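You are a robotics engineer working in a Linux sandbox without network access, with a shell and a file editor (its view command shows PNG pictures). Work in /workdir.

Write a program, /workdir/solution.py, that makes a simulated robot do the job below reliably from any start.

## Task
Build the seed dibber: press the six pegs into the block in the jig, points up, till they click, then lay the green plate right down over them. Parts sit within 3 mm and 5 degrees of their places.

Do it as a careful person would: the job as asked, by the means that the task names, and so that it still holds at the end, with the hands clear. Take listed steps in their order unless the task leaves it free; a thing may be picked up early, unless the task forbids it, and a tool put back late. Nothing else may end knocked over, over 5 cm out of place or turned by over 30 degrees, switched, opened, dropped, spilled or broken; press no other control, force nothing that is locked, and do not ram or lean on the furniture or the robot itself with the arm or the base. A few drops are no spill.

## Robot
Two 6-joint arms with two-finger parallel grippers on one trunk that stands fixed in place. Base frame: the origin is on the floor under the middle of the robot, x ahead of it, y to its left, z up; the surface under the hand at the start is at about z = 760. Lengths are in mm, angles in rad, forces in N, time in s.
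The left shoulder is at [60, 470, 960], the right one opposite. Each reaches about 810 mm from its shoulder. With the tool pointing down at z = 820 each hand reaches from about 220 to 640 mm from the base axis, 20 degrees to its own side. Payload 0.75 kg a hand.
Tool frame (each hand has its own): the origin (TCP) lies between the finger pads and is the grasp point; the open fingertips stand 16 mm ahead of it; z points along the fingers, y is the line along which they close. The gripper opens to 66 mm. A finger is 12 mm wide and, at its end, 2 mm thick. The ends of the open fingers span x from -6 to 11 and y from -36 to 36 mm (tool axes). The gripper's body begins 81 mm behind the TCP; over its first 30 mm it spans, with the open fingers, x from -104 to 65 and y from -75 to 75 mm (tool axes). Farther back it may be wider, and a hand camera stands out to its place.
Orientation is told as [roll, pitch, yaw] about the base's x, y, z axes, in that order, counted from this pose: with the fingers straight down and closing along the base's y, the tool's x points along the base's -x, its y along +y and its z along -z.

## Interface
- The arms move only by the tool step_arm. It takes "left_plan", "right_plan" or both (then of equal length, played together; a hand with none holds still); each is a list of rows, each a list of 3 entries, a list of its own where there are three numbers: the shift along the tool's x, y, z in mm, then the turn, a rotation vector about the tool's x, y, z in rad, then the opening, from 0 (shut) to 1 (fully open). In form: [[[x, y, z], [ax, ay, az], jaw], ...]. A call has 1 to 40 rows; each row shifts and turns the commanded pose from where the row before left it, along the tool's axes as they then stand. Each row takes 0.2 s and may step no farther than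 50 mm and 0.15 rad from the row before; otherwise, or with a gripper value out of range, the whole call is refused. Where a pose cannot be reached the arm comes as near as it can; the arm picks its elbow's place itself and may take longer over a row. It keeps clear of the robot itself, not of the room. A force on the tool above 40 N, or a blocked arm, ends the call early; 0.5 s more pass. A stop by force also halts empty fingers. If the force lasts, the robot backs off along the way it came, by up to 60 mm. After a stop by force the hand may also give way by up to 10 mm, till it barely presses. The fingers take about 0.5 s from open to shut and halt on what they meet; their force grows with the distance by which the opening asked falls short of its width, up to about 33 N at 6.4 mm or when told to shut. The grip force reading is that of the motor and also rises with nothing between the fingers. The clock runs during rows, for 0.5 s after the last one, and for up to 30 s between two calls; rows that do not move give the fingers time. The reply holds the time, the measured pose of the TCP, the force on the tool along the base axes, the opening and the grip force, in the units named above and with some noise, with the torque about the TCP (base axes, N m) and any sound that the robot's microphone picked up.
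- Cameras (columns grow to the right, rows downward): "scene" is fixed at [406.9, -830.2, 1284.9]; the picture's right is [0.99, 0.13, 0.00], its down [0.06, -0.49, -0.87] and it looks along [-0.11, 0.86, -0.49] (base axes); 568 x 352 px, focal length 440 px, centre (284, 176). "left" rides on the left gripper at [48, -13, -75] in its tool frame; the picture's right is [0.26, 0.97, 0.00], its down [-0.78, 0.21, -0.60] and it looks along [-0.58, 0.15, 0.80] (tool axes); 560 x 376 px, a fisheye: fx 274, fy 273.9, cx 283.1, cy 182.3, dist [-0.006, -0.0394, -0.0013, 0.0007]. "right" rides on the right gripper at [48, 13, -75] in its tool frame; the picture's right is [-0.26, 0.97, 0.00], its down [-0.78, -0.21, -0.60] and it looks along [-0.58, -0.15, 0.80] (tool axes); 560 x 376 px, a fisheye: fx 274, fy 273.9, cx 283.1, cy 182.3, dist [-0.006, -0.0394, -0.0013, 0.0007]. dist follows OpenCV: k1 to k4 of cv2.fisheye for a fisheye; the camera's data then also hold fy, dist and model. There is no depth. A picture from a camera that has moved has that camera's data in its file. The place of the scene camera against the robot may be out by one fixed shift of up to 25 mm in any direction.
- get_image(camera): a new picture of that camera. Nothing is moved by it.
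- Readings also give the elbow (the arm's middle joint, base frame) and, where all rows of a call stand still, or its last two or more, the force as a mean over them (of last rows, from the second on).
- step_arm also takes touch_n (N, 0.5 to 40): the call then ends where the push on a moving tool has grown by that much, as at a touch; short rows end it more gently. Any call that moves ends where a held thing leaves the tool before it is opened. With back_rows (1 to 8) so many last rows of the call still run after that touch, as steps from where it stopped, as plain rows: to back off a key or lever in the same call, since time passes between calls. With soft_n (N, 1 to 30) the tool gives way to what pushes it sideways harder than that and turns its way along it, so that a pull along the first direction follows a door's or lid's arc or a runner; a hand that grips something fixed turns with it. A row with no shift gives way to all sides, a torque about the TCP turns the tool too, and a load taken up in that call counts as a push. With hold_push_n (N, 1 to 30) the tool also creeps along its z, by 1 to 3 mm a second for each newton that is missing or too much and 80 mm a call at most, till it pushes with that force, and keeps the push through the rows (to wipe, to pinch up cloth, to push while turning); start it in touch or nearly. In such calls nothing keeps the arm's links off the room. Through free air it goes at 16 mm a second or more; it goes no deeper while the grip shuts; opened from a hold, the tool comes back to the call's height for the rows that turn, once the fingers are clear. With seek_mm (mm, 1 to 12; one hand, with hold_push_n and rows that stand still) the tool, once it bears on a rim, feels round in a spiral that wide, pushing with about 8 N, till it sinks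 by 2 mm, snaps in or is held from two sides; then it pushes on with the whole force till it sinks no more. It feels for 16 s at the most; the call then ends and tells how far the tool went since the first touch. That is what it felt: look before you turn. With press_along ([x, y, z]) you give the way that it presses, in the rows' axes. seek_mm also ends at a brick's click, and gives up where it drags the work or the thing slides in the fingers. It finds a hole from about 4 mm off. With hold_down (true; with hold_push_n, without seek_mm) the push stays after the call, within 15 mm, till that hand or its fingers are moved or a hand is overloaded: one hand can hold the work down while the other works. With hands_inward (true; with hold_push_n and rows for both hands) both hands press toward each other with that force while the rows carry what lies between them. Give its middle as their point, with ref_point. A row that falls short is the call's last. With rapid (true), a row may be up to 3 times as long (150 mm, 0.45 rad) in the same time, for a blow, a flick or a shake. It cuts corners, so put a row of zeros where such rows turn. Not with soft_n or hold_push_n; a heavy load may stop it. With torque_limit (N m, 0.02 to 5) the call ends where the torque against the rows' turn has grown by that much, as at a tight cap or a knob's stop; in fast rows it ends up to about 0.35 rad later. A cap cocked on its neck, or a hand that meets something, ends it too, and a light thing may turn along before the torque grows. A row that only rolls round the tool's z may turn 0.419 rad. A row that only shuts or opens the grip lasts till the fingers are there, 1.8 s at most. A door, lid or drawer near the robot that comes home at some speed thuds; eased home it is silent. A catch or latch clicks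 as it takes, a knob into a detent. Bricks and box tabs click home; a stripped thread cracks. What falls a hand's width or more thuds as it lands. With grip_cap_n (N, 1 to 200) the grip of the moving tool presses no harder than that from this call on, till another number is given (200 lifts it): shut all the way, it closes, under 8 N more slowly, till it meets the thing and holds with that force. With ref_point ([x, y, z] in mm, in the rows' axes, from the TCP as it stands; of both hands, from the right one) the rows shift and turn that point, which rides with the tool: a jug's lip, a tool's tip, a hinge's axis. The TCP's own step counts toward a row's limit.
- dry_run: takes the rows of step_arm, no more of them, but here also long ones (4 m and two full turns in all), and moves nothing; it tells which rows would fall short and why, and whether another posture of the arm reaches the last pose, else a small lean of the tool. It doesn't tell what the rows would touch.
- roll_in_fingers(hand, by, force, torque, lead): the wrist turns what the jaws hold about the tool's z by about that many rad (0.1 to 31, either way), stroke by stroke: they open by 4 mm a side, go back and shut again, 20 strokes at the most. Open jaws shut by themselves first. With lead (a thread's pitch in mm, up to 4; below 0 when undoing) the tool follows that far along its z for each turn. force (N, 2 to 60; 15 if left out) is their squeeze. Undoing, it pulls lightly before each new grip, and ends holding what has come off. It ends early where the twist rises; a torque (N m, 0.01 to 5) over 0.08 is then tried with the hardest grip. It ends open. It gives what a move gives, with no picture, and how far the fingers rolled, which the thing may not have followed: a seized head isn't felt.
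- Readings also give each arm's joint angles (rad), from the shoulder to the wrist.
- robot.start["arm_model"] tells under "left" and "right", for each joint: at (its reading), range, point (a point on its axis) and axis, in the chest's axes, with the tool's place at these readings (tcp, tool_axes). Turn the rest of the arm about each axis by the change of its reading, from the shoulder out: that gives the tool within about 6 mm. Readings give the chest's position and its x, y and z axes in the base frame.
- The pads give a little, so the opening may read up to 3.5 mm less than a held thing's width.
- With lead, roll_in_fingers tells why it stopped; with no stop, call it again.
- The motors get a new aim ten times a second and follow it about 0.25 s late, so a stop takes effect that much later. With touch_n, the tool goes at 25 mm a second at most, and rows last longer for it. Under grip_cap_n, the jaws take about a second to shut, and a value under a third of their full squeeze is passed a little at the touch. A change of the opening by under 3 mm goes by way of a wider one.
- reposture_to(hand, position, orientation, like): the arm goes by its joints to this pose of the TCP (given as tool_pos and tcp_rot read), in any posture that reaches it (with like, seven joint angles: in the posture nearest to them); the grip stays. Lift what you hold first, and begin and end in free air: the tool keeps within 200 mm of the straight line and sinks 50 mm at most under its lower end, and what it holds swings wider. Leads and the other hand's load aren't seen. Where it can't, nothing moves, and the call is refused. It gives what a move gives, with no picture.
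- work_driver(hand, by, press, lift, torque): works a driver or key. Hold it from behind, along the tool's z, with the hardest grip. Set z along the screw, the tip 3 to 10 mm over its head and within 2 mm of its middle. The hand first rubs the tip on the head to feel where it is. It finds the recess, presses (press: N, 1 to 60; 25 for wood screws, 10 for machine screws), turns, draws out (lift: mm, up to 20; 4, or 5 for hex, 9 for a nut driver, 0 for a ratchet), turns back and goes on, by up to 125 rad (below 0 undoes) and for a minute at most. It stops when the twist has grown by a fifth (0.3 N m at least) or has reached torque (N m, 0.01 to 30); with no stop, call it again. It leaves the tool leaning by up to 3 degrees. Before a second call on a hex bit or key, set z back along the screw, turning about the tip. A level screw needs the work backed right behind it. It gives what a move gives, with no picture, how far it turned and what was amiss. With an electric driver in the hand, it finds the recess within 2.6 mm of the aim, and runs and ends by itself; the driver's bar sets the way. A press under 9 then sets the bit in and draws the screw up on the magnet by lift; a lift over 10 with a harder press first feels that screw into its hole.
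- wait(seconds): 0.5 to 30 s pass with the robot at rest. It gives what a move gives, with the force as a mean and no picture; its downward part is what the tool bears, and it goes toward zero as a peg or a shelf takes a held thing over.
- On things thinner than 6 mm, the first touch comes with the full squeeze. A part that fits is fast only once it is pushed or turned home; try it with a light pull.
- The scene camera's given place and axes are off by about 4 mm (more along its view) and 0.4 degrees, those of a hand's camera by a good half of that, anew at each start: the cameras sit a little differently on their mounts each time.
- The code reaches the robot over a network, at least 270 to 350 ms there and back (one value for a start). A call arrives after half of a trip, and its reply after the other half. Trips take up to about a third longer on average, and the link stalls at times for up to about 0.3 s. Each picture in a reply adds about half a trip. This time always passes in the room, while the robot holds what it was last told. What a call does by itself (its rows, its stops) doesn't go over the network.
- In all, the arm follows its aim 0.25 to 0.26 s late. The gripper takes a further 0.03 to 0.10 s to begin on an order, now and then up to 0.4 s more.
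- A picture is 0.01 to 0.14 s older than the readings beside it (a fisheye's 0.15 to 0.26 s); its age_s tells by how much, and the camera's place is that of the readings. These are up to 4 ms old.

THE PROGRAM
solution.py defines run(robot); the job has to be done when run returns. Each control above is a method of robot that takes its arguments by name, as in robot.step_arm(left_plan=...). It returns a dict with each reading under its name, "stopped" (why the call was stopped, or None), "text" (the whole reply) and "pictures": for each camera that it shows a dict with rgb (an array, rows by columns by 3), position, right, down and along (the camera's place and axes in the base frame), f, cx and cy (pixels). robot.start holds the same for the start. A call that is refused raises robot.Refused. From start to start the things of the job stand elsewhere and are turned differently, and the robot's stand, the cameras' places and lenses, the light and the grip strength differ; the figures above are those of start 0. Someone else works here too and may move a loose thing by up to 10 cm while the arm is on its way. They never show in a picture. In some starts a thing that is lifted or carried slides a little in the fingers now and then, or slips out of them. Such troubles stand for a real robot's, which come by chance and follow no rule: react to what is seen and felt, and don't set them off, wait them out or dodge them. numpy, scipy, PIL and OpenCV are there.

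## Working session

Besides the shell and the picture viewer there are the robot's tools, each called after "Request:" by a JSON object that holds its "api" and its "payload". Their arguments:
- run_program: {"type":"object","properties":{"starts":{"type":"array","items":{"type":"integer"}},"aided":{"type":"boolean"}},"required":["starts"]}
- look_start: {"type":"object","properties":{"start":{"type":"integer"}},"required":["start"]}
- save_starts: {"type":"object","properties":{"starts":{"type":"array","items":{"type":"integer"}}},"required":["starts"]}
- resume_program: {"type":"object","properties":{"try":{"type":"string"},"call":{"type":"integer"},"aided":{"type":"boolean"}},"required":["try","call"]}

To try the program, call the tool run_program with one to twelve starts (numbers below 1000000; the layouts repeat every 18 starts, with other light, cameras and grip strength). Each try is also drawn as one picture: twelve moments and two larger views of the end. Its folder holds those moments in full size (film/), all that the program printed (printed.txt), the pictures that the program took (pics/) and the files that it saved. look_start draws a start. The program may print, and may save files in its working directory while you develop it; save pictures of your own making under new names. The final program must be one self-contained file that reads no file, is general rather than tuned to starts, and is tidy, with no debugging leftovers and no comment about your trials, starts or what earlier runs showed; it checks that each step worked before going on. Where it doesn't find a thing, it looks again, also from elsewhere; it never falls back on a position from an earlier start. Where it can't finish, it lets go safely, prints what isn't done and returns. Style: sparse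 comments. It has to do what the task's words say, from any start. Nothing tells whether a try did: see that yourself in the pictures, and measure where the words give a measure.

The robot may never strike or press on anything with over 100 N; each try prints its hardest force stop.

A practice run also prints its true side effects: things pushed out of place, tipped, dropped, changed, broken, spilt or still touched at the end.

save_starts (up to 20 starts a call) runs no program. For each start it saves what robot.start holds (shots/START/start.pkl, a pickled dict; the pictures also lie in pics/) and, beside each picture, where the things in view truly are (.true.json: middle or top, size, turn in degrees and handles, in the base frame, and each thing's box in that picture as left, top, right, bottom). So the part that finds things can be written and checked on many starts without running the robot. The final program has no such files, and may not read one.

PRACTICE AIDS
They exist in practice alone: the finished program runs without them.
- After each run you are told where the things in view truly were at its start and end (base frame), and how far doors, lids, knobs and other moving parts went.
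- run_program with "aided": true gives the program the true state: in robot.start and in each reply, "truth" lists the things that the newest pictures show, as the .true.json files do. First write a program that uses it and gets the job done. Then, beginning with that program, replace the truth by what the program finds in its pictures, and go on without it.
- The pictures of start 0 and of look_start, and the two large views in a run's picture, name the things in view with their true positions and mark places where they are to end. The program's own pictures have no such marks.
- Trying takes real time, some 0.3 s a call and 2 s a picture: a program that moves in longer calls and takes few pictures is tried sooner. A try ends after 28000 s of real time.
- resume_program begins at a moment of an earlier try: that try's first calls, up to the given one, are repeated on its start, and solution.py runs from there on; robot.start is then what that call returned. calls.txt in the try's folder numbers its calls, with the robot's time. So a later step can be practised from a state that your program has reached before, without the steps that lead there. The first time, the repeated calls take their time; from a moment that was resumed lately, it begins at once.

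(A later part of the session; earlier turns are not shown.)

View /workdir/pics/m1.png

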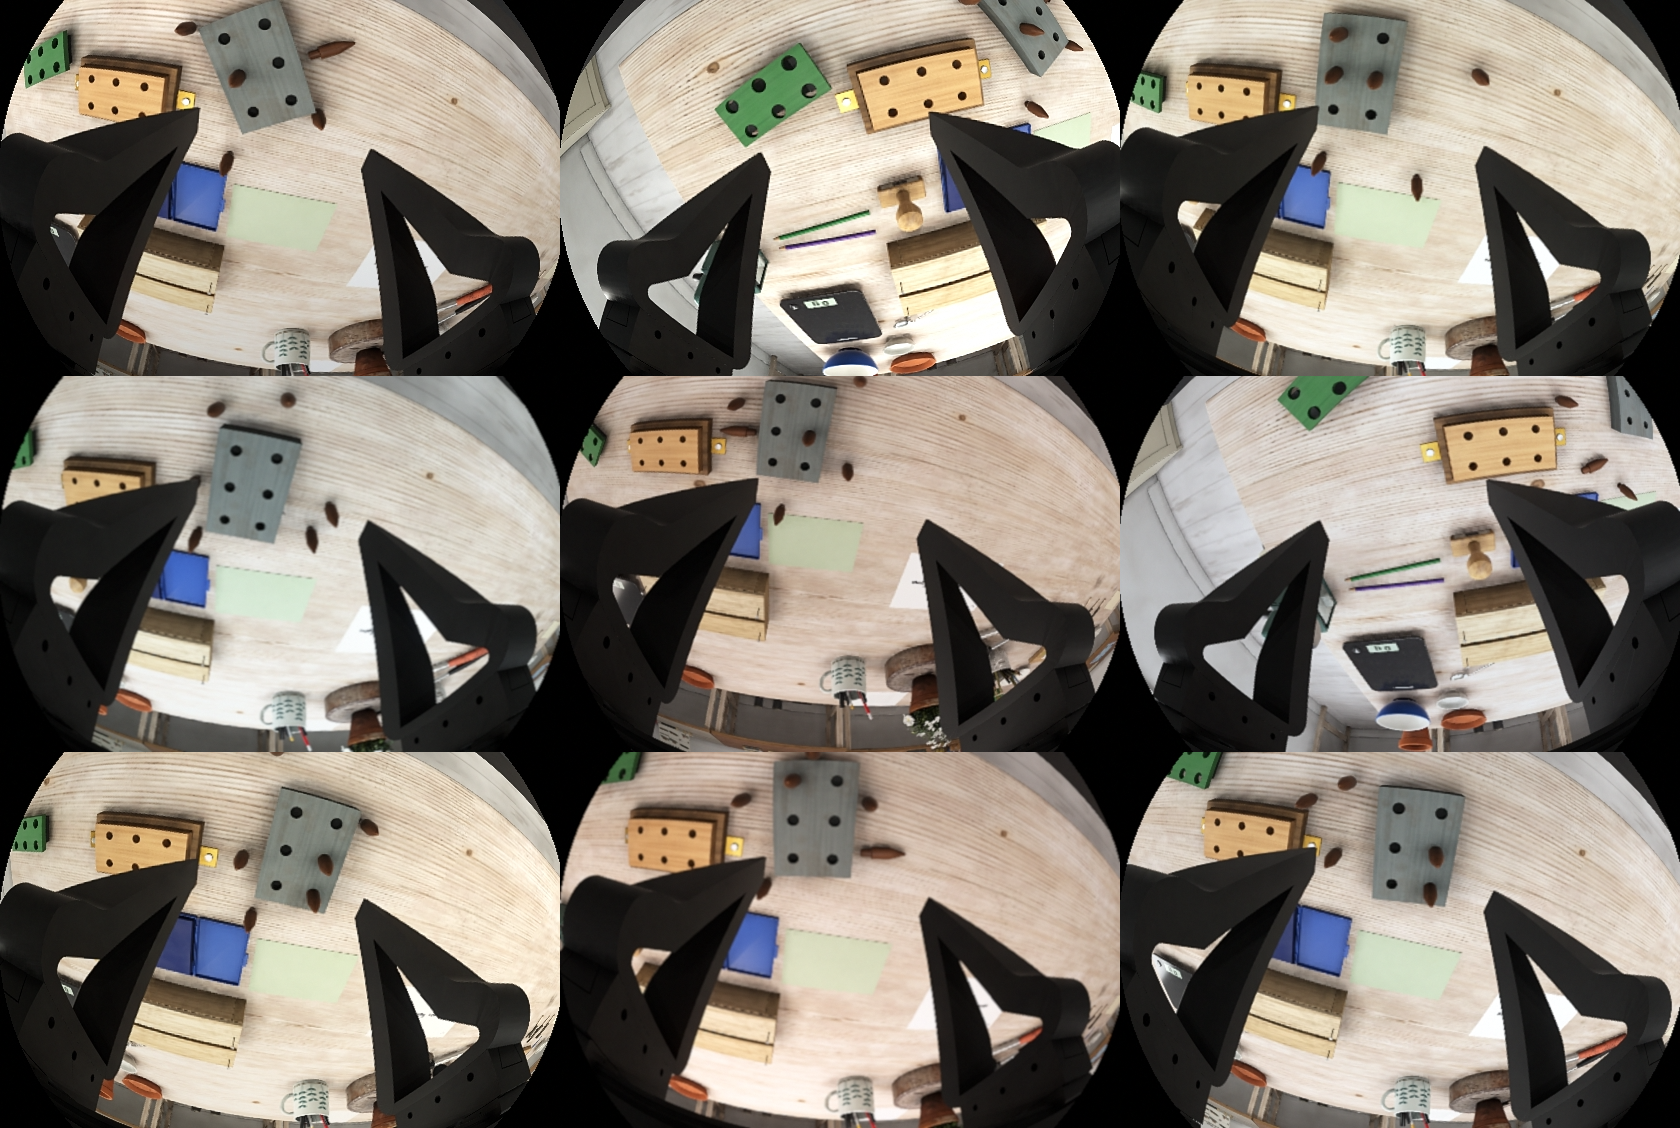

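```bash
cd /workdir; mkdir -p dev; cat > solution.py <<'E'
import numpy as np, pickle, time, os
from scipy.spatial.transform import Rotation as Rot
R0=np.diag([-1.,1,-1])
def rpy(r): return Rot.from_euler('xyz',r).as_matrix()@R0
np.set_printoptions(precision=2,suppress=True)
def run(robot):
    print(os.getcwd(), [a for a in dir(robot) if not a.startswith('_')])
    s=robot.start
    print(str(s.get('truth'))[:600])
    log=[]
    for h in ['left','right']:
        p=np.array(s[h+'_tool_pos']); R=rpy(s[h+'_tcp_rot'])
        p0,Rs=p.copy(),R.copy()
        def go(q,Q,jaw=1):
            nonlocal p,R
            rv=Rot.from_matrix(R.T@Q).as_rotvec()
            n=int(max(np.linalg.norm(q-p)/30,np.linalg.norm(rv)/0.12))+1
            rows=[];d=(q-p)/n
            for i in range(n):
                rows.append([(R.T@d).tolist(),(rv/n).tolist(),jaw]); R=R@Rot.from_rotvec(rv/n).as_matrix()
            rows+=[[[0,0,0],[0,0,0],jaw]]*2
            p=q
            t=time.time()
            r=robot.step_arm(**{h+'_plan':rows})
            print(h,q,'err',np.array(r[h+'_tool_pos'])-q,np.degrees(Rot.from_matrix(rpy(r[h+'_tcp_rot'])@Q.T).as_rotvec()),r[h+'_contact_force'],r['stopped'],list(r.get('pictures',{})),r['time'],round(time.time()-t,1))
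            return r
        if h=='left':
            r=robot.step_arm(right_plan=[[[0,-40,0],[0,0,0],1]]*4)
            print(r['text'])
            P=[(330,0,950,0,0),(400,0,950,0.5,0),(400,-100,950,0.5,0),(400,-100,900,0,0),(400,-100,860,0,0),(415,-100,830,0,0),(415,-100,860,0,-0.8),(415,-100,860,0,-1.57),(415,-100,860,0,-2.3),(415,-100,860,0,0.8),(415,-100,860,0,1.57),
               (415,-100,900,0.7,0),(380,-100,900,-0.5,0),(350,60,880,0,0),(350,60,880,0,-1),(350,60,900,0.7,-1),(350,60,900,0.7,1),(280,50,900,0,0),(350,150,900,0,-1.2),(470,100,900,0,-2)]
        else:
            p=p+R@np.array([0,-160,0])
            P=[(380,-200,950,0.5,0),(350,-200,900,0,0),(415,-100,860,0,0),(415,-100,860,0,1.57),(380,-260,860,0,1.57),(380,-260,830,0,1.83)]
        for x,y,z,pit,yaw in P:
            r=go(np.array([x,y,z],float),rpy([0,pit,yaw]))
            t=time.time()
            g=robot.get_image(camera=h)
            log.append((h,p.copy(),R.copy(),r,g))
        print(g['text'],g.keys(),time.time()-t)
        go(np.array([350,250 if h=='left' else -300,1000.]),Rs)
    pickle.dump(log,open('log.pkl','wb'))
E
```

```text
(no output)
```

Request:
{"api": "run_program", "payload": {"starts": [1], "aided": true}}

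```text
start 1: the program ran to its end; ended at 98 s after 55 calls; force stops 0; side effects: none; picture: runs/002_start1/film.png
truly, at the start (base frame, mm): depth plate middle [378.0, -259.0, 783.0], turned -75.0 degrees; dibber peg middle [269.0, 53.0, 786.0], turned -36.0 degrees; dibber peg middle [313.0, 126.0, 767.0], turned 37.0 degrees; dibber peg middle [388.0, 135.0, 786.0], turned 92.0 degrees; dibber peg middle [327.0, -24.0, 786.0], turned 86.0 degrees; dibber peg middle [365.0, 42.0, 800.0], turned -56.0 degrees; dibber peg middle [472.0, 50.0, 786.0], turned 152.0 degrees; peg rack middle [354.0, 60.0, 773.0], turned -56.0 degrees; dibber block middle [415.0, -100.0, 778.0], turned -90.0 degrees; plate rest middle [378.0, -259.0, 769.0], turned -75.0 degrees; rubber stamp middle [550.0, -150.0, 799.0], turned -90.0 degrees; ink pad middle [555.0, -57.0, 766.0], turned 0.0 degrees; blunt pencil middle [580.0, -278.0, 763.0], turned -86.0 degrees; ink pad lid middle [555.0, 17.0, 762.0], turned to 180.0 degrees (shut 0.0, open 180.0); mount board card middle [565.0, 140.0, 761.0], turned -87.0 degrees; blunt pencil middle [610.0, -278.0, 763.0], turned -93.0 degrees
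truly, at the end (base frame, mm): depth plate middle [378.0, -259.0, 783.0], turned -75.0 degrees; dibber peg middle [269.0, 53.0, 786.0], turned -36.0 degrees; dibber peg middle [313.0, 126.0, 767.0], turned 37.0 degrees; dibber peg middle [388.0, 135.0, 786.0], turned 92.0 degrees; dibber peg middle [327.0, -24.0, 786.0], turned 86.0 degrees; dibber peg middle [365.0, 42.0, 800.0], turned -56.0 degrees; dibber peg middle [472.0, 50.0, 786.0], turned 152.0 degrees; plate rest middle [378.0, -259.0, 769.0], turned -75.0 degrees; dibber block middle [415.0, -100.0, 778.0], turned -90.0 degrees; rubber stamp middle [550.0, -150.0, 799.0], turned -90.0 degrees; blunt pencil middle [580.0, -278.0, 763.0], turned -86.0 degrees; blunt pencil middle [610.0, -278.0, 763.0], turned -93.0 degrees; shavings tray middle [600.0, -420.0, 790.0], turned -90.0 degrees; peg rack middle [354.0, 60.0, 773.0], turned -56.0 degrees; sharpener crank middle [600.0, -499.0, 818.0], turned to 0.0 degrees (shut 0.0, open 360.0); ink pad middle [555.0, -57.0, 766.0], turned 0.0 degrees
truly, parts that move: ink pad lid turns from 0 (shut) to 180 (open) degrees: 180 at the start, 180 to 180 on the way, 180 at the end; sharpener crank turns from 0 (shut) to 360 (open) degrees: 0 at the start, 0 to 0 on the way, 0 at the end; front left nail slides from 0 (shut) to 20 (open) mm: 0 at the start, 0 to 0 on the way, 0 at the end; front right nail slides from 0 (shut) to 20 (open) mm: 0 at the start, 0 to 0 on the way, 0 at the end
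] [-4.5, 7.0, 0.9] None [] 14.8 1.1
left [ 415. -100.  860.] err [-17.7 104.8 -12.1] [  1.78 -16.49  -0.31] [2.3, -3.4, -1.7] None [] 18.0 1.5
left [ 415. -100.  860.] err [-17.7 103.8  -8.6] [  1.23 -16.78  -0.01] [1.9, -2.8, -3.0] None [] 21.4 1.6
left [ 415. -100.  860.] err [-17.7 104.2  -7.8] [  1.4  -16.7   -0.04] [3.8, -6.1, -0.2] None [] 24.7 1.6
left [ 415. -100.  860.] err [-17.5 104.   -6.2] [  1.19 -16.97  -0.13] [0.8, -0.4, -0.9] None [] 31.7 3.5
left [ 415. -100.  860.] err [-17.3 102.7  -4.1] [  1.03 -16.9   -0.39] [1.3, -0.3, -1.8] None [] 35.0 1.6
left [ 415. -100.  900.] err [-25.5  99.3   6.8] [  2.4  -24.42  17.35] [-1.0, 0.2, -0.4] None [] 39.1 2.2
left [ 380. -100.  900.] err [-21.3  90.3  -8.4] [  2.38 -23.45  17.18] [1.3, 1.9, 1.4] None [] 43.1 2.3
left [350.  60. 880.] err [-59.3  80.5 -33.4] [  4.3  -23.72  16.71] [2.0, -6.0, -2.6] None [] 46.2 1.5
left [350.  60. 880.] err [-59.2  81.2 -32.9] [  4.14 -23.5   16.91] [0.9, -0.7, -2.1] None [] 50.0 1.8
left [350.  60. 900.] err [-65.9  77.5 -24.5] [  2.53 -23.99  16.88] [-3.6, 6.2, 0.2] None [] 53.2 1.7
left [350.  60. 900.] err [-65.9  77.  -33.8] [  3.72 -23.03  16.82] [4.4, -3.7, -1.8] None [] 58.4 2.9
left [280.  50. 900.] err [-52.9  59.8 -52.5] [  2.48 -23.72  17.68] [-0.6, 3.5, -0.3] None [] 62.5 1.9
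left [350. 150. 900.] err [-92.6  72.2 -32. ] [  3.68 -23.57  17.04] [1.8, -5.4, -0.1] None [] 66.5 1.9
left [470. 100. 900.] err [-94.6 107.4  22.8] [  2.69 -23.67  17.1 ] [-3.1, 3.1, -0.5] None [] 69.7 1.6
taken dict_keys(['stopped', 'text', 'taken', 'truth', 'pictures']) 1.552290678024292
left [ 350.  250. 1000.] err [-159.3   56.   -37.4] [  2.81 -24.06  16.88] [1.9, -5.0, -0.2] None [] 74.8 2.8
right [ 380. -200.  950.] err [-0.1 -0.4  1.6] [ 0.25 -0.63 -0.14] [-6.0, -4.3, -1.3] None [] 77.1 1.8
right [ 350. -200.  900.] err [ 0.8  0.1 -7.2] [-0.57  0.63 -0.11] [4.3, 3.7, -0.6] None [] 79.9 1.3
right [ 415. -100.  860.] err [ 1.2 -1.5  2.8] [ 0.34 -0.4  -0.11] [-5.0, -5.2, -0.4] None [] 82.7 1.3
right [ 415. -100.  860.] err [ 1.1 -0.2  2.9] [ 0.28 -0.4  -0.46] [-4.0, -4.0, 1.0] None [] 87.2 2.2
right [ 380. -260.  860.] err [-1.5 -1.  -6.2] [-0.52  0.8   0.05] [5.0, 3.5, -1.8] None [] 90.3 1.4
right [ 380. -260.  830.] err [3.2 1.8 7.7] [ 0.62 -0.78 -0.23] [0.9, 0.6, 2.7] None [] 92.9 1.2
taken dict_keys(['stopped', 'text', 'taken', 'truth', 'pictures']) 1.4489750862121582
right [ 350. -300. 1000.] err [-0.1 -0.8 -8.1] [-0.24  0.97  0.63] [-0.3, 1.4, -3.3] None [] 97.9 2.5
```

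```bash
cd /workdir; ls runs/002_start1 runs/002_start1/pics | head -30; head -c 3500 runs/002_start1/printed.txt; python3 -c "
import pickle
L=pickle.load(open('runs/002_start1/log.pkl','rb'))
for i in (1,2,11): print(L[i][3]['text'])
print(L[0][3].keys())
"; head -5 runs/002_start1/calls.txt
```

```text
runs/002_start1:
calls.txt
film
film.png
log.pkl
pics
printed.txt
solution.py

runs/002_start1/pics:
000_left.json
000_left.png
000_right.json
000_right.png
000_scene.json
000_scene.png
003_left.json
003_left.png
006_left.json
006_left.png
008_left.json
008_left.png
010_left.json
010_left.png
013_left.json
013_left.png
015_left.json
015_left.png
018_left.json
018_left.png
/workdir/runs/002_start1 ['Refused', 'start']
[{'name': 'depth plate', 'centre': [378.0, -259.0, 783.0], 'size': [120.0, 59.0, 10.0], 'yaw': -75.0, 'tilt': 0, 'foot_top_z': [778.0, 788.0]}, {'name': 'dibber peg', 'centre': [269.0, 53.0, 786.0], 'size': [15.0, 15.0, 52.0], 'yaw': -36.0, 'tilt': 0, 'foot_top_z': [760.0, 812.0]}, {'name': 'dibber peg', 'centre': [313.0, 126.0, 767.0], 'size': [15.0, 15.0, 52.0], 'yaw': 37.0, 'tilt': 90, 'foot_top_z': [757.0, 778.0]}, {'name': 'dibber peg', 'centre': [388.0, 135.0, 786.0], 'size': [15.0, 15.0, 52.0], 'yaw': 92.0, 'tilt': 0, 'foot_top_z': [760.0, 812.0]}, {'name': 'dibber peg', 'centre': [327.
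time: 1.5
left_tool_pos: [343.4, 85.8, 982.2]
left_tcp_rot: [0.009, 0.007, -0.002]
left_contact_force: [1.1, -2.2, 0.8]
left_wrist_torque: [0.08, 0.05, 0.0]
left_grip_width: 66.0
left_grasp_force: 0.1
left_joint angles: [0.935, 0.436, 0.0, 1.216, 0.0, 1.499, 0.934]
left_elbow: [168.0, 326.5, 1205.9]
right_tool_pos: [382.6, -330.6, 978.6]
right_tcp_rot: [-0.014, 0.021, 0.003]
right_contact_force: [4.6, 1.6, 0.7]
right_wrist_torque: [-0.08, 0.09, -0.01]
right_grip_width: 65.9
right_grasp_force: 0.0
right_joint angles: [0.41, 0.026, 0.0, 1.815, -0.003, 1.325, 0.407]
right_elbow: [120.3, -443.6, 1258.0]
right joints allow a turn about the tool's z of: [2.618, -3.316]
chest position: [0.0, -0.2, 959.9]
chest axes: [[1.0, 0.0, 0.0], [0.0, 1.0, 0.0], [0.0, 0.0, 1.0]]
left [330.   0. 950.] err [0.4 1.7 4.9] [-0.17 -0.17  0.11] [-3.8, 8.6, -3.3] None [] 3.6 1.2
left [400.   0. 950.] err [-43.1   0.7   3.5] [ -0.11 -18.28   0.04] [-1.8, 2.1, 0.6] None [] 5.8 1.0
left [ 400. -100.  950.] err [-42.8 101.    3.3] [ -0.16 -17.93   0.06] [-1.9, 2.1, -0.4] None [] 7.4 0.7
left [ 400. -100.  900.] err [-27.9 102.3 -14.1] [  1.32 -16.62  -0.09] [4.5, -8.8, -0.8] None [] 10.2 1.5
left [ 400. -100.  860.] err [-15.1  98.9  11.8] [ -0.82 -17.82   0.09] [-0.2, -0.7, 1.8] None [] 12.4 1.1
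left [ 415. -100.  830.] err [ -7.8 102.   13.2] [ -0.08 -17.48   0.21] [-4.5, 7.0, 0.9] None [] 14.8 1.1
left [ 415. -100.  860.] err [-17.7 104.8 -12.1] [  1.78 -16.49  -0.31] [2.3, -3.4, -1.7] None [] 18.0 1.5
left [ 415. -100.  860.] err [-17.7 103.8  -8.6] [  1.23 -16.78  -0.01] [1.9, -2.8, -3.0] None [] 21.4 1.6
left [ 415. -100.  860.] err [-17.7 104.2  -7.8] [  1.4  -16.7   -0.04] [3.8, -6.1, -0.2] None [] 24.7 1.6
left [ 415. -100.  860.] err [-17.5 104.   -6.2] [  1.19 -16.97  -0.13] [0.8, -0.4, -0.9] None [] 31.7 3.5
left [ 415. -100.  860.] err [-17.3 102.7  -4.1] [  1.03 -16.9   -0.39] [1.3, -0.3, -1.8] None [] 35.0 1.6
left [ 415. -100.  900.] err [-25.5  99.3   6.8] [  2.4  -24.42  17.35] [-1.0, 0.2, -0.4] None [] 39.1 2.2
left [ 380. -100.  900.] err [-21.3  90.3  -8.4] [  2.38 -23.45  17.18] [1.3, 1.9, 1.4] None [] 43.1 2.3
left [350.  60. 880.] err [-59.3  80.5 -33.4] [  4.3  -23.72  16.71] [2.0, -6.0, -2.6] None [] 46.2 1.5
left [350.  60. 880.] err [-59.2  81.2 -32.9] [  4.14 -23.5   16.91] [0.9, -0.7, -2.1] None [] 50.0 1.8
left [350.  60. 900.] err [-65.9  77.5 -24.5] [  2.53 -23.99  16.88] [-3.6, 6.2, 0.2] None [] 53.2 1.7
left [350.  60. 900.] err [-65.9  77.  -33.8] [  3.72 -23.03  16.82] [4.4, -3.7, -1.8] None [] 58.4 2.9
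left [280.  50. 900.] err [-52.9  59.8 -52.5] [  2.48 -23.72  17.68] [-0.6, 3.5, -0.3] None [] 62.5 1.9
left [350. 150. 900.] err [-92.6  72.2 -32. ] [  3.68 -23.57  17.04] [1.8, -5.4, -0.1] None [] 66.5 1.9
left [470. 100. 900.] err [-94.6 107.4  22.8] [  2.69 -23.67  17.1 ] [-3.1, 3.1, -0.5] Nontime: 5.8
left_tool_pos: [356.9, 0.7, 953.5]
left_tcp_rot: [-0.002, 0.181, 0.0]
left_contact_force: [-1.8, 2.1, 0.6]
left_wrist_torque: [-0.04, -0.11, 0.01]
left_grip_width: 66.0
left_grasp_force: 0.1
left_joint angles: [0.953, 1.035, 0.0, 0.237, 0.162, 1.969, 1.007]
left_elbow: [228.4, 234.5, 1058.9]
left hand out of reach, approached as far as the arm can: row 3 (row 3: the arm is stretched; short by 13.0 mm and 0.087 rad)
right_tool_pos: [381.8, -332.3, 978.1]
right_tcp_rot: [-0.012, 0.021, 0.001]
right_contact_force: [2.9, 0.3, -0.3]
right_wrist_torque: [-0.07, 0.08, -0.02]
right_grip_width: 65.9
right_grasp_force: 0.1
right_joint angles: [0.405, 0.023, 0.0, 1.82, -0.002, 1.323, 0.403]
right_elbow: [121.5, -444.9, 1260.8]
left joints allow a turn about the tool's z of: [4.014, -1.92]
chest position: [0.0, -0.2, 959.9]
chest axes: [[1.0, 0.0, 0.0], [0.0, 1.0, 0.0], [0.0, 0.0, 1.0]]
time: 7.4
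left_tool_pos: [357.2, 1.0, 953.3]
left_tcp_rot: [-0.003, 0.187, 0.0]
left_contact_force: [-1.9, 2.1, -0.4]
left_wrist_torque: [-0.1, -0.08, 0.05]
left_grip_width: 66.0
left_grasp_force: 0.0
left_joint angles: [0.951, 1.038, 0.0, 0.232, 0.168, 1.972, 1.007]
left_elbow: [227.3, 232.4, 1062.3]
left hand out of reach, approached as far as the arm can: row 1 (row 1: the arm is stretched; short by 25.0 mm and 0.0 rad)
right_tool_pos: [381.8, -332.4, 978.2]
right_tcp_rot: [-0.012, 0.021, 0.001]
right_contact_force: [3.1, 1.7, -0.6]
right_wrist_torque: [-0.07, 0.07, -0.04]
right_grip_width: 65.9
right_grasp_force: 0.2
right_joint angles: [0.405, 0.023, 0.0, 1.822, -0.002, 1.323, 0.403]
right_elbow: [121.5, -444.9, 1260.8]
left joints allow a turn about the tool's z of: [4.014, -1.92]
chest position: [0.0, -0.2, 959.9]
chest axes: [[1.0, 0.0, 0.0], [0.0, 1.0, 0.0], [0.0, 0.0, 1.0]]
time: 39.1
left_tool_pos: [389.5, -0.7, 906.8]
left_tcp_rot: [-0.024, 0.274, 0.296]
left_contact_force: [-1.0, 0.2, -0.4]
left_wrist_torque: [-0.09, -0.15, 0.05]
left_grip_width: 66.0
left_grasp_force: 0.0
left_joint angles: [0.871, 1.108, 0.0, 0.267, 0.272, 1.845, 1.234]
left_elbow: [248.8, 244.8, 1040.0]
left hand out of reach, approached as far as the arm can: row 13 (row 13: the arm is stretched; short by 3.0 mm and 0.087 rad)
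right_tool_pos: [381.5, -332.8, 980.5]
right_tcp_rot: [-0.007, 0.014, 0.002]
right_contact_force: [1.0, 0.6, -0.4]
right_wrist_torque: [-0.01, 0.02, 0.0]
right_grip_width: 65.9
right_grasp_force: 0.1
right_joint angles: [0.405, 0.014, 0.0, 1.824, -0.002, 1.321, 0.403]
right_elbow: [117.9, -446.0, 1259.8]
left joints allow a turn about the tool's z of: [4.189, -1.745]
chest position: [0.0, -0.2, 959.9]
chest axes: [[1.0, 0.0, 0.0], [0.0, 1.0, 0.0], [0.0, 0.0, 1.0]]
dict_keys(['stopped', 'text', 'time', 'left_tool_pos', 'left_tcp_rot', 'left_contact_force', 'left_mean force', 'left_wrist_torque', 'left_grip_width', 'left_grasp_force', 'left_joint angles', 'left_elbow', 'right_tool_pos', 'right_tcp_rot', 'right_contact_force', 'right_mean force', 'right_wrist_torque', 'right_grip_width', 'right_grasp_force', 'right_joint angles', 'right_elbow', "left joints allow a turn about the tool's z of", 'chest position', 'chest axes', 'truth', 'pictures'])
1 1.5 s step_arm
2 3.6 s step_arm
3 4.0 s get_image
4 5.8 s step_arm
5 6.1 s get_image
```

```bash
cd /workdir; python3 -c "
import pickle,numpy as np
from PIL import Image
L=pickle.load(open('runs/002_start1/log.pkl','rb'))
W=Image.new('RGB',(560*3,376*2))
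for i,k in enumerate([5,7,21,22,23,25]):
    W.paste(Image.fromarray(L[k][4]['pictures'][L[k][0]]['rgb']),(560*(i%3),376*(i//3)))
W.save('pics/m1.png')
"
```

```text
(no output)
```

View /workdir/pics/m1.png

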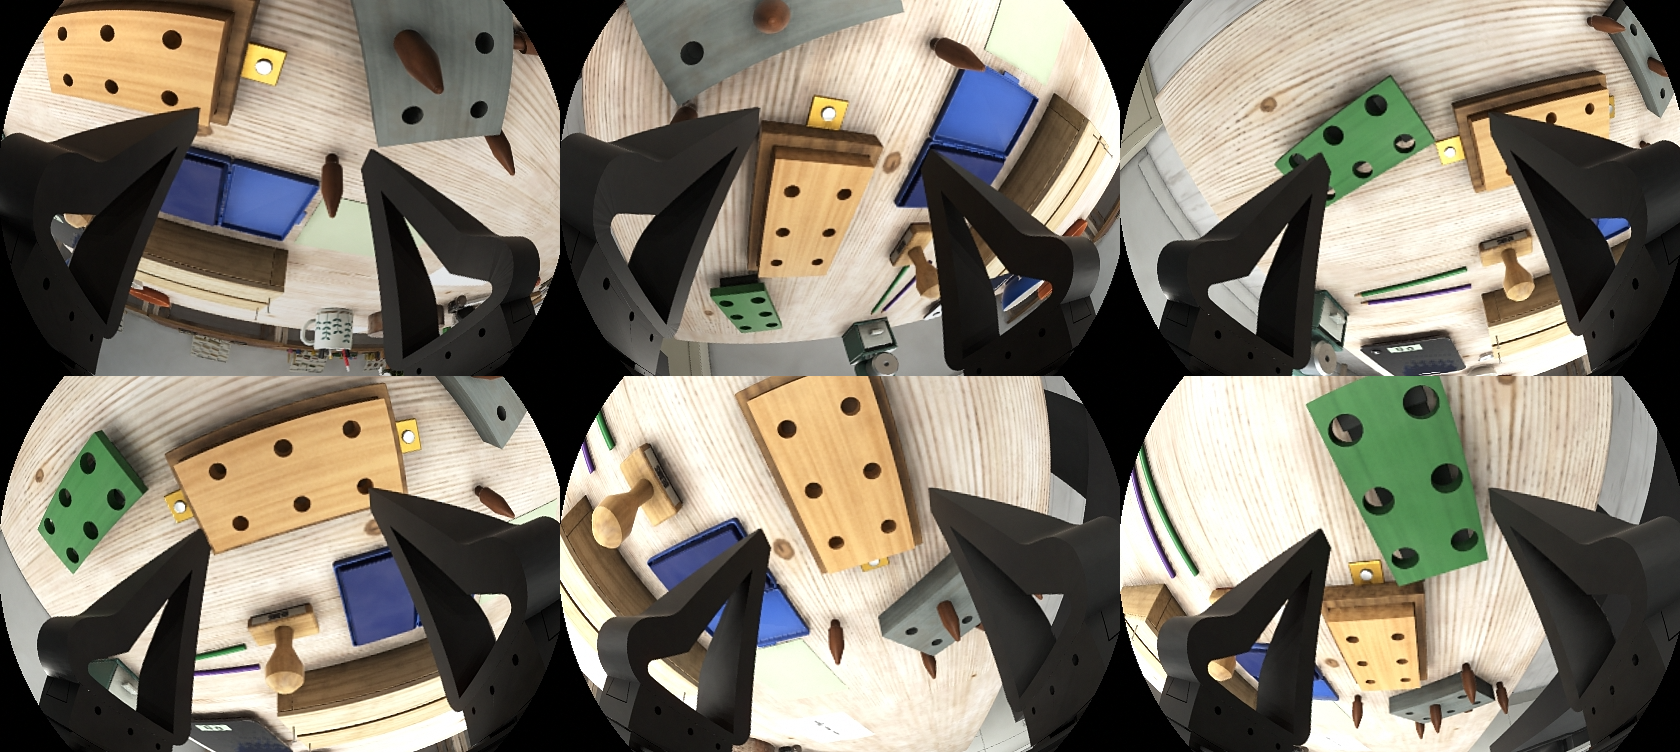

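View /workdir/runs/002_start1/film.png

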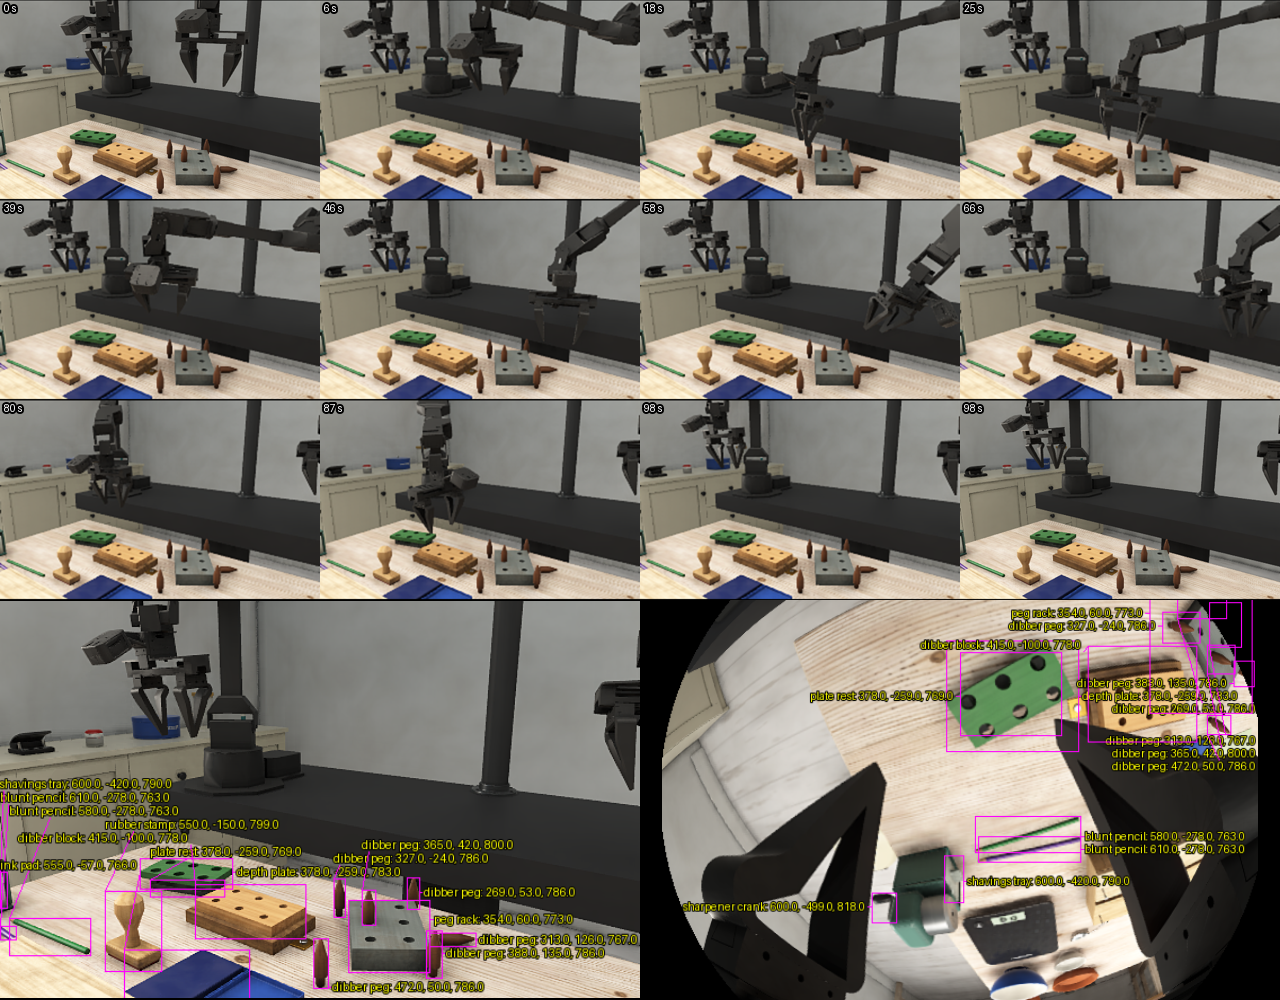

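```bash
cd /workdir; cat > dev/geo.py <<'E'
import itertools
import math

import cv2
import numpy as np
from scipy import ndimage
from scipy.optimize import least_squares
from scipy.spatial.transform import Rotation

X, Y, Z = np.eye(3)
DOWN = np.diag([-1.0, 1.0, -1.0])


def rot(v):
    return cv2.Rodrigues(np.asarray(v, float))[0]


def rotvec(R):
    return Rotation.from_matrix(R).as_rotvec()


def unit(v):
    return v / np.linalg.norm(v, axis=-1, keepdims=True)


def norm(v):
    return np.linalg.norm(v, axis=-1)


def wrap(a, period=2 * math.pi):
    return (a + period / 2) % period - period / 2


def pose(p=(0, 0, 0), R=np.eye(3)):
    T = np.eye(4)
    T[:3, :3], T[:3, 3] = R, p
    return T


def inv(T):
    return pose(-T[:3, :3].T @ T[:3, 3], T[:3, :3].T)


def apply(T, pts):
    return np.asarray(pts, float) @ T[:3, :3].T + T[:3, 3]


UPPER, FORE, HAND, BEND = 305.85, 300.0, 199.74, 0.19596
LINK_TO_TOOL = np.array([[0.0, 0, 1], [0, 1, 0], [-1, 0, 0]])


def chain(shoulder, q):
    R0 = rot(Z * q[0])
    elbow = shoulder + R0 @ [math.sin(q[1] + BEND), 0, math.cos(q[1] + BEND)] * UPPER
    R2 = R0 @ rot(Y * (q[1] + q[2] - math.pi / 2))
    wrist = elbow + R2[:, 0] * FORE
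    R4 = R2 @ rot(X * q[3]) @ rot(Y * q[4])
    T = pose(wrist + R4[:, 0] * HAND, R4 @ rot(X * q[5]) @ LINK_TO_TOOL)
    axes = np.array([Z, R0[:, 1], R0[:, 1], R2[:, 0], R4[:, 1], R4[:, 0]])
    points = np.array([shoulder, shoulder, elbow, wrist, wrist, wrist])
    return T, axes, points


def fk(shoulder, q):
    return chain(shoulder, q)[0]


def jacobian(shoulder, q):
    T, axes, points = chain(shoulder, q)
    return np.hstack([np.cross(axes, T[:3, 3] - points), axes]).T


def ik(shoulder, T):
    w = T[:3, 3] - HAND * T[:3, 2] - shoulder
    d = norm(w)
    if not 150 < d < UPPER + FORE:
        return None
    a = math.atan2(w[1], w[0])
    knee = math.acos((d * d - UPPER ** 2 - FORE ** 2) / (2 * UPPER * FORE))
    q1 = math.acos(w[2] / d) - math.atan2(FORE * math.sin(knee), UPPER + FORE * math.cos(knee)) - BEND
    q2 = knee + BEND
    M = (rot(Z * a) @ rot(Y * (q1 + q2 - math.pi / 2))).T @ T[:3, :3] @ LINK_TO_TOOL.T
    return np.array([a, q1, q2, math.atan2(M[1, 0], -M[2, 0]), math.acos(np.clip(M[0, 0], -1, 1)),
                     math.atan2(M[0, 1], M[0, 2])])


def read_pose(reply, side):
    return pose(reply[side + "_tool_pos"], Rotation.from_euler("xyz", reply[side + "_tcp_rot"]).as_matrix() @ DOWN)


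class Lens:
    def __init__(self, pic):
        self.f = np.array([pic["f"], pic.get("fy", pic["f"])])
        self.c = np.array([pic["cx"], pic["cy"]])
        self.k = pic.get("dist")
        self.angles = np.linspace(0, 1.4, 1401)
        self.radii = self.radius(self.angles)

    def radius(self, t):
        if self.k is None:
            return np.tan(t)
        s = t * t
        return t * (1 + s * (self.k[0] + s * (self.k[1] + s * (self.k[2] + s * self.k[3]))))

    def project(self, P):
        r = np.hypot(P[..., 0], P[..., 1]) + 1e-9
        t = np.minimum(np.arctan2(r, P[..., 2]), 1.4)
        return P[..., :2] * (self.radius(t) / r)[..., None] * self.f + self.c

    def rays(self, px):
        m = (np.asarray(px, float) - self.c) / self.f
        r = norm(m) + 1e-9
        t = np.interp(r, self.radii, self.angles)
        return np.concatenate([m * (np.sin(t) / r)[..., None], np.cos(t)[..., None]], -1)


def cam_pose(pic):
    R = np.array([pic["right"], pic["down"], pic["along"]], float).T
    return pose(pic["position"], Rotation.from_matrix(R).as_matrix())
E
cat > dev/exp2.py <<'E'
import pickle
np.set_printoptions(precision=2,suppress=True)
SH={'left':np.array([60,470,960.]),'right':np.array([60,-470,960.])}
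def run(robot):
    s=robot.start
    tr={t['name']:t for t in s['truth']}
    rng=np.random.default_rng(int(s['left_tool_pos'][0]*10))
    log=[]
    cmd={h:read_pose(s,h) for h in SH}
    def go(h,T,jaw=1):
        q0,q1=ik(SH[h],cmd[h]),ik(SH[h],T)
        n=int(max(norm(T[:3,3]-cmd[h][:3,3])/30,np.abs(q1-q0).max()/0.1))+1
        while True:
            Ts=[cmd[h]]+[fk(SH[h],q0+(q1-q0)*(i+1)/n) for i in range(n)]
            D=[inv(a)@b for a,b in zip(Ts,Ts[1:])]
            if max(norm(d[:3,3]) for d in D)<45 and max(norm(rotvec(d[:3,:3])) for d in D)<0.145: break
            n+=1
        rows=[[d[:3,3].tolist(),rotvec(d[:3,:3]).tolist(),jaw] for d in D]+[[[0,0,0],[0,0,0],jaw]]*3
        while rows:
            r=robot.step_arm(**{h+'_plan':rows[:40]}); rows=rows[40:]
            if r['stopped'] or 'reach' in r['text']: print(r['text'])
        cmd[h]=T
        return r
    go('right',pose([330,-400,1000],DOWN))
    for h in ['left','right']:
        k=0; last=None
        while k<28:
            tg=np.array(tr[rng.choice(['dibber block','peg rack'] if h=='left' else ['dibber block','dibber block','depth plate','peg rack'])]['centre'])
            yaw=(-1 if h=='left' else 1)*(-1.2+4.2*k/28)+rng.normal()*0.3
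            R=rot(Z*yaw)@rot(Y*rng.uniform(-0.5,0.6))@rot(X*rng.normal()*0.12)@DOWN
            p=tg+[rng.normal()*80,rng.normal()*80,rng.uniform(100,170)]
            T=pose(p,R); q=ik(SH[h],T)
            if q is None or q[2]<0.65 or q[1]>1.15 or q[4]>2.1 or abs(q[5])>2.9: continue
            v=unit(apply(inv(T),tg)-[48,0,-75])
            if v@unit(np.array([-0.4,0,0.9]))<0.985: continue
            jaw=float(rng.choice([1,0.4,0.0])) if k%4==3 else 1
            r=go(h,T,jaw); g=robot.get_image(camera=h); k+=1
            log.append((h,T,r,g))
        go(h,pose([330,400 if h=='left' else -400,1000],DOWN))
    pickle.dump((s,log),open('log.pkl','wb'))
E
cat dev/geo.py dev/exp2.py > solution.py
cd dev; python3 -c "
from geo import *
import pickle
np.set_printoptions(precision=4,suppress=True)
L=pickle.load(open('../runs/002_start1/log.pkl','rb'))
for h,p,R,r,g in L[::3]:
    sg=-1 if h=='left' else 1
    q=ik(np.array([60,-470*sg,960.]),read_pose(r,h)); j=np.array(r[h+'_joint angles'])[[0,1,3,4,5,6]]*[sg,1,1,sg,1,sg]
    M=inv(read_pose(r,h))@cam_pose(g['pictures'][h])
    print(h,q-j,M[:3,3],rotvec(M[:3,:3]))
"
```

```text
left [-0.0006  0.0012 -0.0021  0.0011  0.0005 -0.0005] [ 46.6987 -12.7327 -75.5026] [-0.5422 -0.4188  1.2639]
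left [-0.0007 -0.0013  0.0019  0.0003 -0.001  -0.0022] [ 46.5605 -12.9371 -74.858 ] [-0.5434 -0.4174  1.2645]
left [-0.0007  0.0001 -0.0014 -0.0004  0.0012  0.0018] [ 46.955  -12.3959 -75.1416] [-0.5448 -0.4188  1.2627]
left [ 0.0002 -0.0006  0.0027  0.0006 -0.0015 -0.0015] [ 47.3259 -13.8777 -75.1101] [-0.5449 -0.4174  1.264 ]
left [ 0.0005  0.0013 -0.0007  0.0002  0.0012 -0.0015] [ 47.0525 -13.1859 -74.3274] [-0.5426 -0.4181  1.2643]
left [ 0.0004  0.0009  0.0013 -0.0005 -0.0021 -0.001 ] [ 46.7594 -11.9903 -75.6287] [-0.5437 -0.4189  1.265 ]
left [-0.0014  0.0002  0.0011  0.0015  0.0001 -0.0043] [ 46.8529 -11.8263 -74.9767] [-0.542  -0.4205  1.2633]
right [-0.0006 -0.0012  0.001   0.0002 -0.0023  0.0013] [ 48.0697  13.6431 -76.3161] [-0.4468 -0.5831  1.7587]
right [ 0.0016 -0.0003  0.0002  0.0002  0.0003  0.0026] [ 46.6869  12.8775 -76.2101] [-0.4496 -0.5818  1.7589]
```

Request:
{"api": "run_program", "payload": {"starts": [4,10,20], "aided": true}}

```text
start 4: the program ran to its end; ended at 216 s after 115 calls; force stops 0; side effects: none; picture: runs/003_start4/film.png
truly, at the start (base frame, mm): depth plate middle [403.0, -412.0, 783.0], turned -85.0 degrees; dibber peg middle [326.0, 7.0, 786.0], turned 121.0 degrees; dibber peg middle [437.0, 87.0, 786.0], turned 113.0 degrees; dibber peg middle [476.0, 75.0, 786.0], turned -127.0 degrees; dibber peg middle [349.0, -59.0, 786.0], turned 177.0 degrees; dibber peg middle [437.0, -73.0, 786.0], turned -100.0 degrees; dibber peg middle [508.0, -65.0, 786.0], turned 9.0 degrees; peg rack middle [430.0, -10.0, 773.0], turned -90.0 degrees; dibber block middle [465.0, -200.0, 778.0], turned -90.0 degrees; mount board card middle [615.0, 40.0, 761.0], turned -87.0 degrees; ink pad lid middle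 [605.0, -83.0, 762.0], turned to 180.0 degrees (shut 0.0, open 180.0); ink pad middle [605.0, -157.0, 766.0], turned 0.0 degrees; plate rest middle [403.0, -412.0, 769.0], turned -85.0 degrees; rubber stamp middle [600.0, -250.0, 799.0], turned -90.0 degrees; front bottom slat middle [730.0, -160.0, 813.0], turned -90.0 degrees
truly, at the end (base frame, mm): depth plate middle [403.0, -412.0, 783.0], turned -85.0 degrees; dibber peg middle [326.0, 7.0, 786.0], turned 121.0 degrees; dibber peg middle [437.0, 87.0, 786.0], turned 113.0 degrees; dibber peg middle [476.0, 75.0, 786.0], turned -127.0 degrees; dibber peg middle [349.0, -59.0, 786.0], turned 177.0 degrees; dibber peg middle [437.0, -73.0, 786.0], turned -100.0 degrees; dibber peg middle [508.0, -65.0, 786.0], turned 9.0 degrees; plate rest middle [403.0, -412.0, 769.0], turned -85.0 degrees; dibber block middle [465.0, -200.0, 778.0], turned -90.0 degrees; rubber stamp middle [600.0, -250.0, 799.0], turned -90.0 degrees; blunt pencil middle [630.0, -378.0, 763.0], turned -86.0 degrees; shavings tray middle [650.0, -520.0, 790.0], turned -90.0 degrees; blunt pencil middle [660.0, -378.0, 763.0], turned -93.0 degrees; sharpener crank middle [650.0, -599.0, 818.0], turned to 0.0 degrees (shut 0.0, open 360.0); scribbled paper sheet middle [669.0, 316.0, 760.0], its own corners [[589.0, 416.0, 760.0], [601.0, 207.0, 760.0], [749.0, 215.0, 760.0], [737.0, 425.0, 760.0]], 100% lying open; ink pad middle [605.0, -157.0, 766.0], turned 0.0 degrees
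truly, parts that move: ink pad lid turns from 0 (shut) to 180 (open) degrees: 180 at the start, 180 to 180 on the way, 180 at the end; front left nail slides from 0 (shut) to 20 (open) mm: 0 at the start, 0 to 0 on the way, 0 at the end; back left nail slides from 0 (shut) to 20 (open) mm: 0 at the start, 0 to 0 on the way, 0 at the end; front right nail slides from 0 (shut) to 20 (open) mm: 0 at the start, 0 to 0 on the way, 0 at the end; sharpener crank turns from 0 (shut) to 360 (open) degrees: 0 at the start, 0 to 0 on the way, 0 at the end; kitchen scale tare button slides from 0 (shut) to 2 (open) mm: -0 at the start, -0 to -0 on the way, -0 at the end

start 10: the program ran to its end; ended at 206 s after 115 calls; force stops 0; side effects: none; picture: runs/003_start10/film.png
truly, at the start (base frame, mm): depth plate middle [306.0, -295.0, 783.0], turned -112.0 degrees; dibber peg middle [333.0, 155.0, 786.0], turned 88.0 degrees; dibber peg middle [365.0, 153.0, 786.0], turned 115.0 degrees; dibber peg middle [460.0, 134.0, 786.0], turned 89.0 degrees; dibber peg middle [291.0, 74.0, 786.0], turned -11.0 degrees; dibber peg middle [369.0, 19.0, 786.0], turned 138.0 degrees; dibber peg middle [471.0, 19.0, 786.0], turned -67.0 degrees; dibber block middle [415.0, -100.0, 778.0], turned -90.0 degrees; peg rack middle [380.0, 90.0, 773.0], turned -90.0 degrees; plate rest middle [306.0, -295.0, 769.0], turned -112.0 degrees; rubber stamp middle [550.0, -150.0, 799.0], turned -90.0 degrees; blunt pencil middle [580.0, -278.0, 763.0], turned -86.0 degrees; ink pad middle [555.0, -57.0, 766.0], turned 0.0 degrees; blunt pencil middle [610.0, -278.0, 763.0], turned -93.0 degrees; ink pad lid middle [555.0, 17.0, 762.0], turned to 180.0 degrees (shut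 0.0, open 180.0); front bottom slat middle [680.0, -60.0, 813.0], turned -90.0 degrees
truly, at the end (base frame, mm): depth plate middle [306.0, -295.0, 783.0], turned -112.0 degrees; dibber peg middle [333.0, 155.0, 786.0], turned 88.0 degrees; dibber peg middle [365.0, 153.0, 786.0], turned 115.0 degrees; dibber peg middle [460.0, 134.0, 786.0], turned 89.0 degrees; dibber peg middle [291.0, 74.0, 786.0], turned -11.0 degrees; dibber peg middle [369.0, 19.0, 786.0], turned 138.0 degrees; dibber peg middle [471.0, 19.0, 786.0], turned -67.0 degrees; plate rest middle [306.0, -295.0, 769.0], turned -112.0 degrees; sharpener crank middle [600.0, -499.0, 818.0], turned to 0.0 degrees (shut 0.0, open 360.0); shavings tray middle [600.0, -420.0, 790.0], turned -90.0 degrees; blunt pencil middle [580.0, -278.0, 763.0], turned -86.0 degrees; dibber block middle [415.0, -100.0, 778.0], turned -90.0 degrees; blunt pencil middle [610.0, -278.0, 763.0], turned -93.0 degrees; peg rack middle [380.0, 90.0, 773.0], turned -90.0 degrees; rubber stamp middle [550.0, -150.0, 799.0], turned -90.0 degrees; mount board card middle [565.0, 140.0, 761.0], turned -87.0 degrees
truly, parts that move: ink pad lid turns from 0 (shut) to 180 (open) degrees: 180 at the start, 180 to 180 on the way, 180 at the end; sharpener crank turns from 0 (shut) to 360 (open) degrees: 0 at the start, 0 to 0 on the way, 0 at the end; front left nail slides from 0 (shut) to 20 (open) mm: 0 at the start, 0 to 0 on the way, 0 at the end; front right nail slides from 0 (shut) to 20 (open) mm: 0 at the start, 0 to 0 on the way, 0 at the end

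start 20: the program ran to its end; ended at 219 s after 115 calls; force stops 0; side effects: none; picture: runs/003_start20/film.png
truly, at the start (base frame, mm): depth plate middle [353.0, -383.0, 783.0], turned -128.0 degrees; dibber peg middle [300.0, 105.0, 786.0], turned 159.0 degrees; dibber peg middle [398.0, 115.0, 786.0], turned 106.0 degrees; dibber peg middle [487.0, 130.0, 786.0], turned -70.0 degrees; dibber peg middle [310.0, -15.0, 800.0], turned -79.0 degrees; dibber peg middle [351.0, -7.0, 800.0], turned -79.0 degrees; dibber peg middle [424.0, -2.0, 786.0], turned 169.0 degrees; peg rack middle [347.0, 13.0, 773.0], turned -79.0 degrees; dibber block middle [415.0, -150.0, 778.0], turned -90.0 degrees; mount board card middle [565.0, 90.0, 761.0], turned -87.0 degrees; ink pad lid middle [555.0, -33.0, 762.0], turned to 180.0 degrees (shut 0.0, open 180.0); ink pad middle [555.0, -107.0, 766.0], turned 0.0 degrees; plate rest middle [353.0, -383.0, 769.0], turned -128.0 degrees; rubber stamp middle [550.0, -200.0, 799.0], turned -90.0 degrees; blunt pencil middle [580.0, -328.0, 763.0], turned -86.0 degrees; front bottom slat middle [680.0, -110.0, 813.0], turned -90.0 degrees
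truly, at the end (base frame, mm): depth plate middle [353.0, -383.0, 783.0], turned -128.0 degrees; dibber peg middle [300.0, 105.0, 786.0], turned 159.0 degrees; dibber peg middle [398.0, 115.0, 786.0], turned 106.0 degrees; dibber peg middle [487.0, 130.0, 786.0], turned -70.0 degrees; dibber peg middle [310.0, -15.0, 800.0], turned -79.0 degrees; dibber peg middle [351.0, -7.0, 800.0], turned -79.0 degrees; dibber peg middle [424.0, -2.0, 786.0], turned 169.0 degrees; plate rest middle [353.0, -383.0, 769.0], turned -128.0 degrees; dibber block middle [415.0, -150.0, 778.0], turned -90.0 degrees; blunt pencil middle [580.0, -328.0, 763.0], turned -86.0 degrees; shavings tray middle [600.0, -470.0, 790.0], turned -90.0 degrees; sharpener crank middle [600.0, -549.0, 818.0], turned to 0.0 degrees (shut 0.0, open 360.0); rubber stamp middle [550.0, -200.0, 799.0], turned -90.0 degrees; blunt pencil middle [610.0, -328.0, 763.0], turned -93.0 degrees; scribbled paper sheet middle [619.0, 366.0, 760.0], its own corners [[539.0, 466.0, 760.0], [551.0, 257.0, 760.0], [699.0, 265.0, 760.0], [687.0, 475.0, 760.0]], 100% lying open; front right nail middle [680.0, -231.0, 829.0], slid to 0.0 (shut 0.0, open 20.0)
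truly, parts that move: ink pad lid turns from 0 (shut) to 180 (open) degrees: 180 at the start, 180 to 180 on the way, 180 at the end; front left nail slides from 0 (shut) to 20 (open) mm: 0 at the start, 0 to 0 on the way, 0 at the end; front right nail slides from 0 (shut) to 20 (open) mm: 0 at the start, 0 to 0 on the way, 0 at the end; sharpener crank turns from 0 (shut) to 360 (open) degrees: 0 at the start, 0 to 0 on the way, 0 at the end
```

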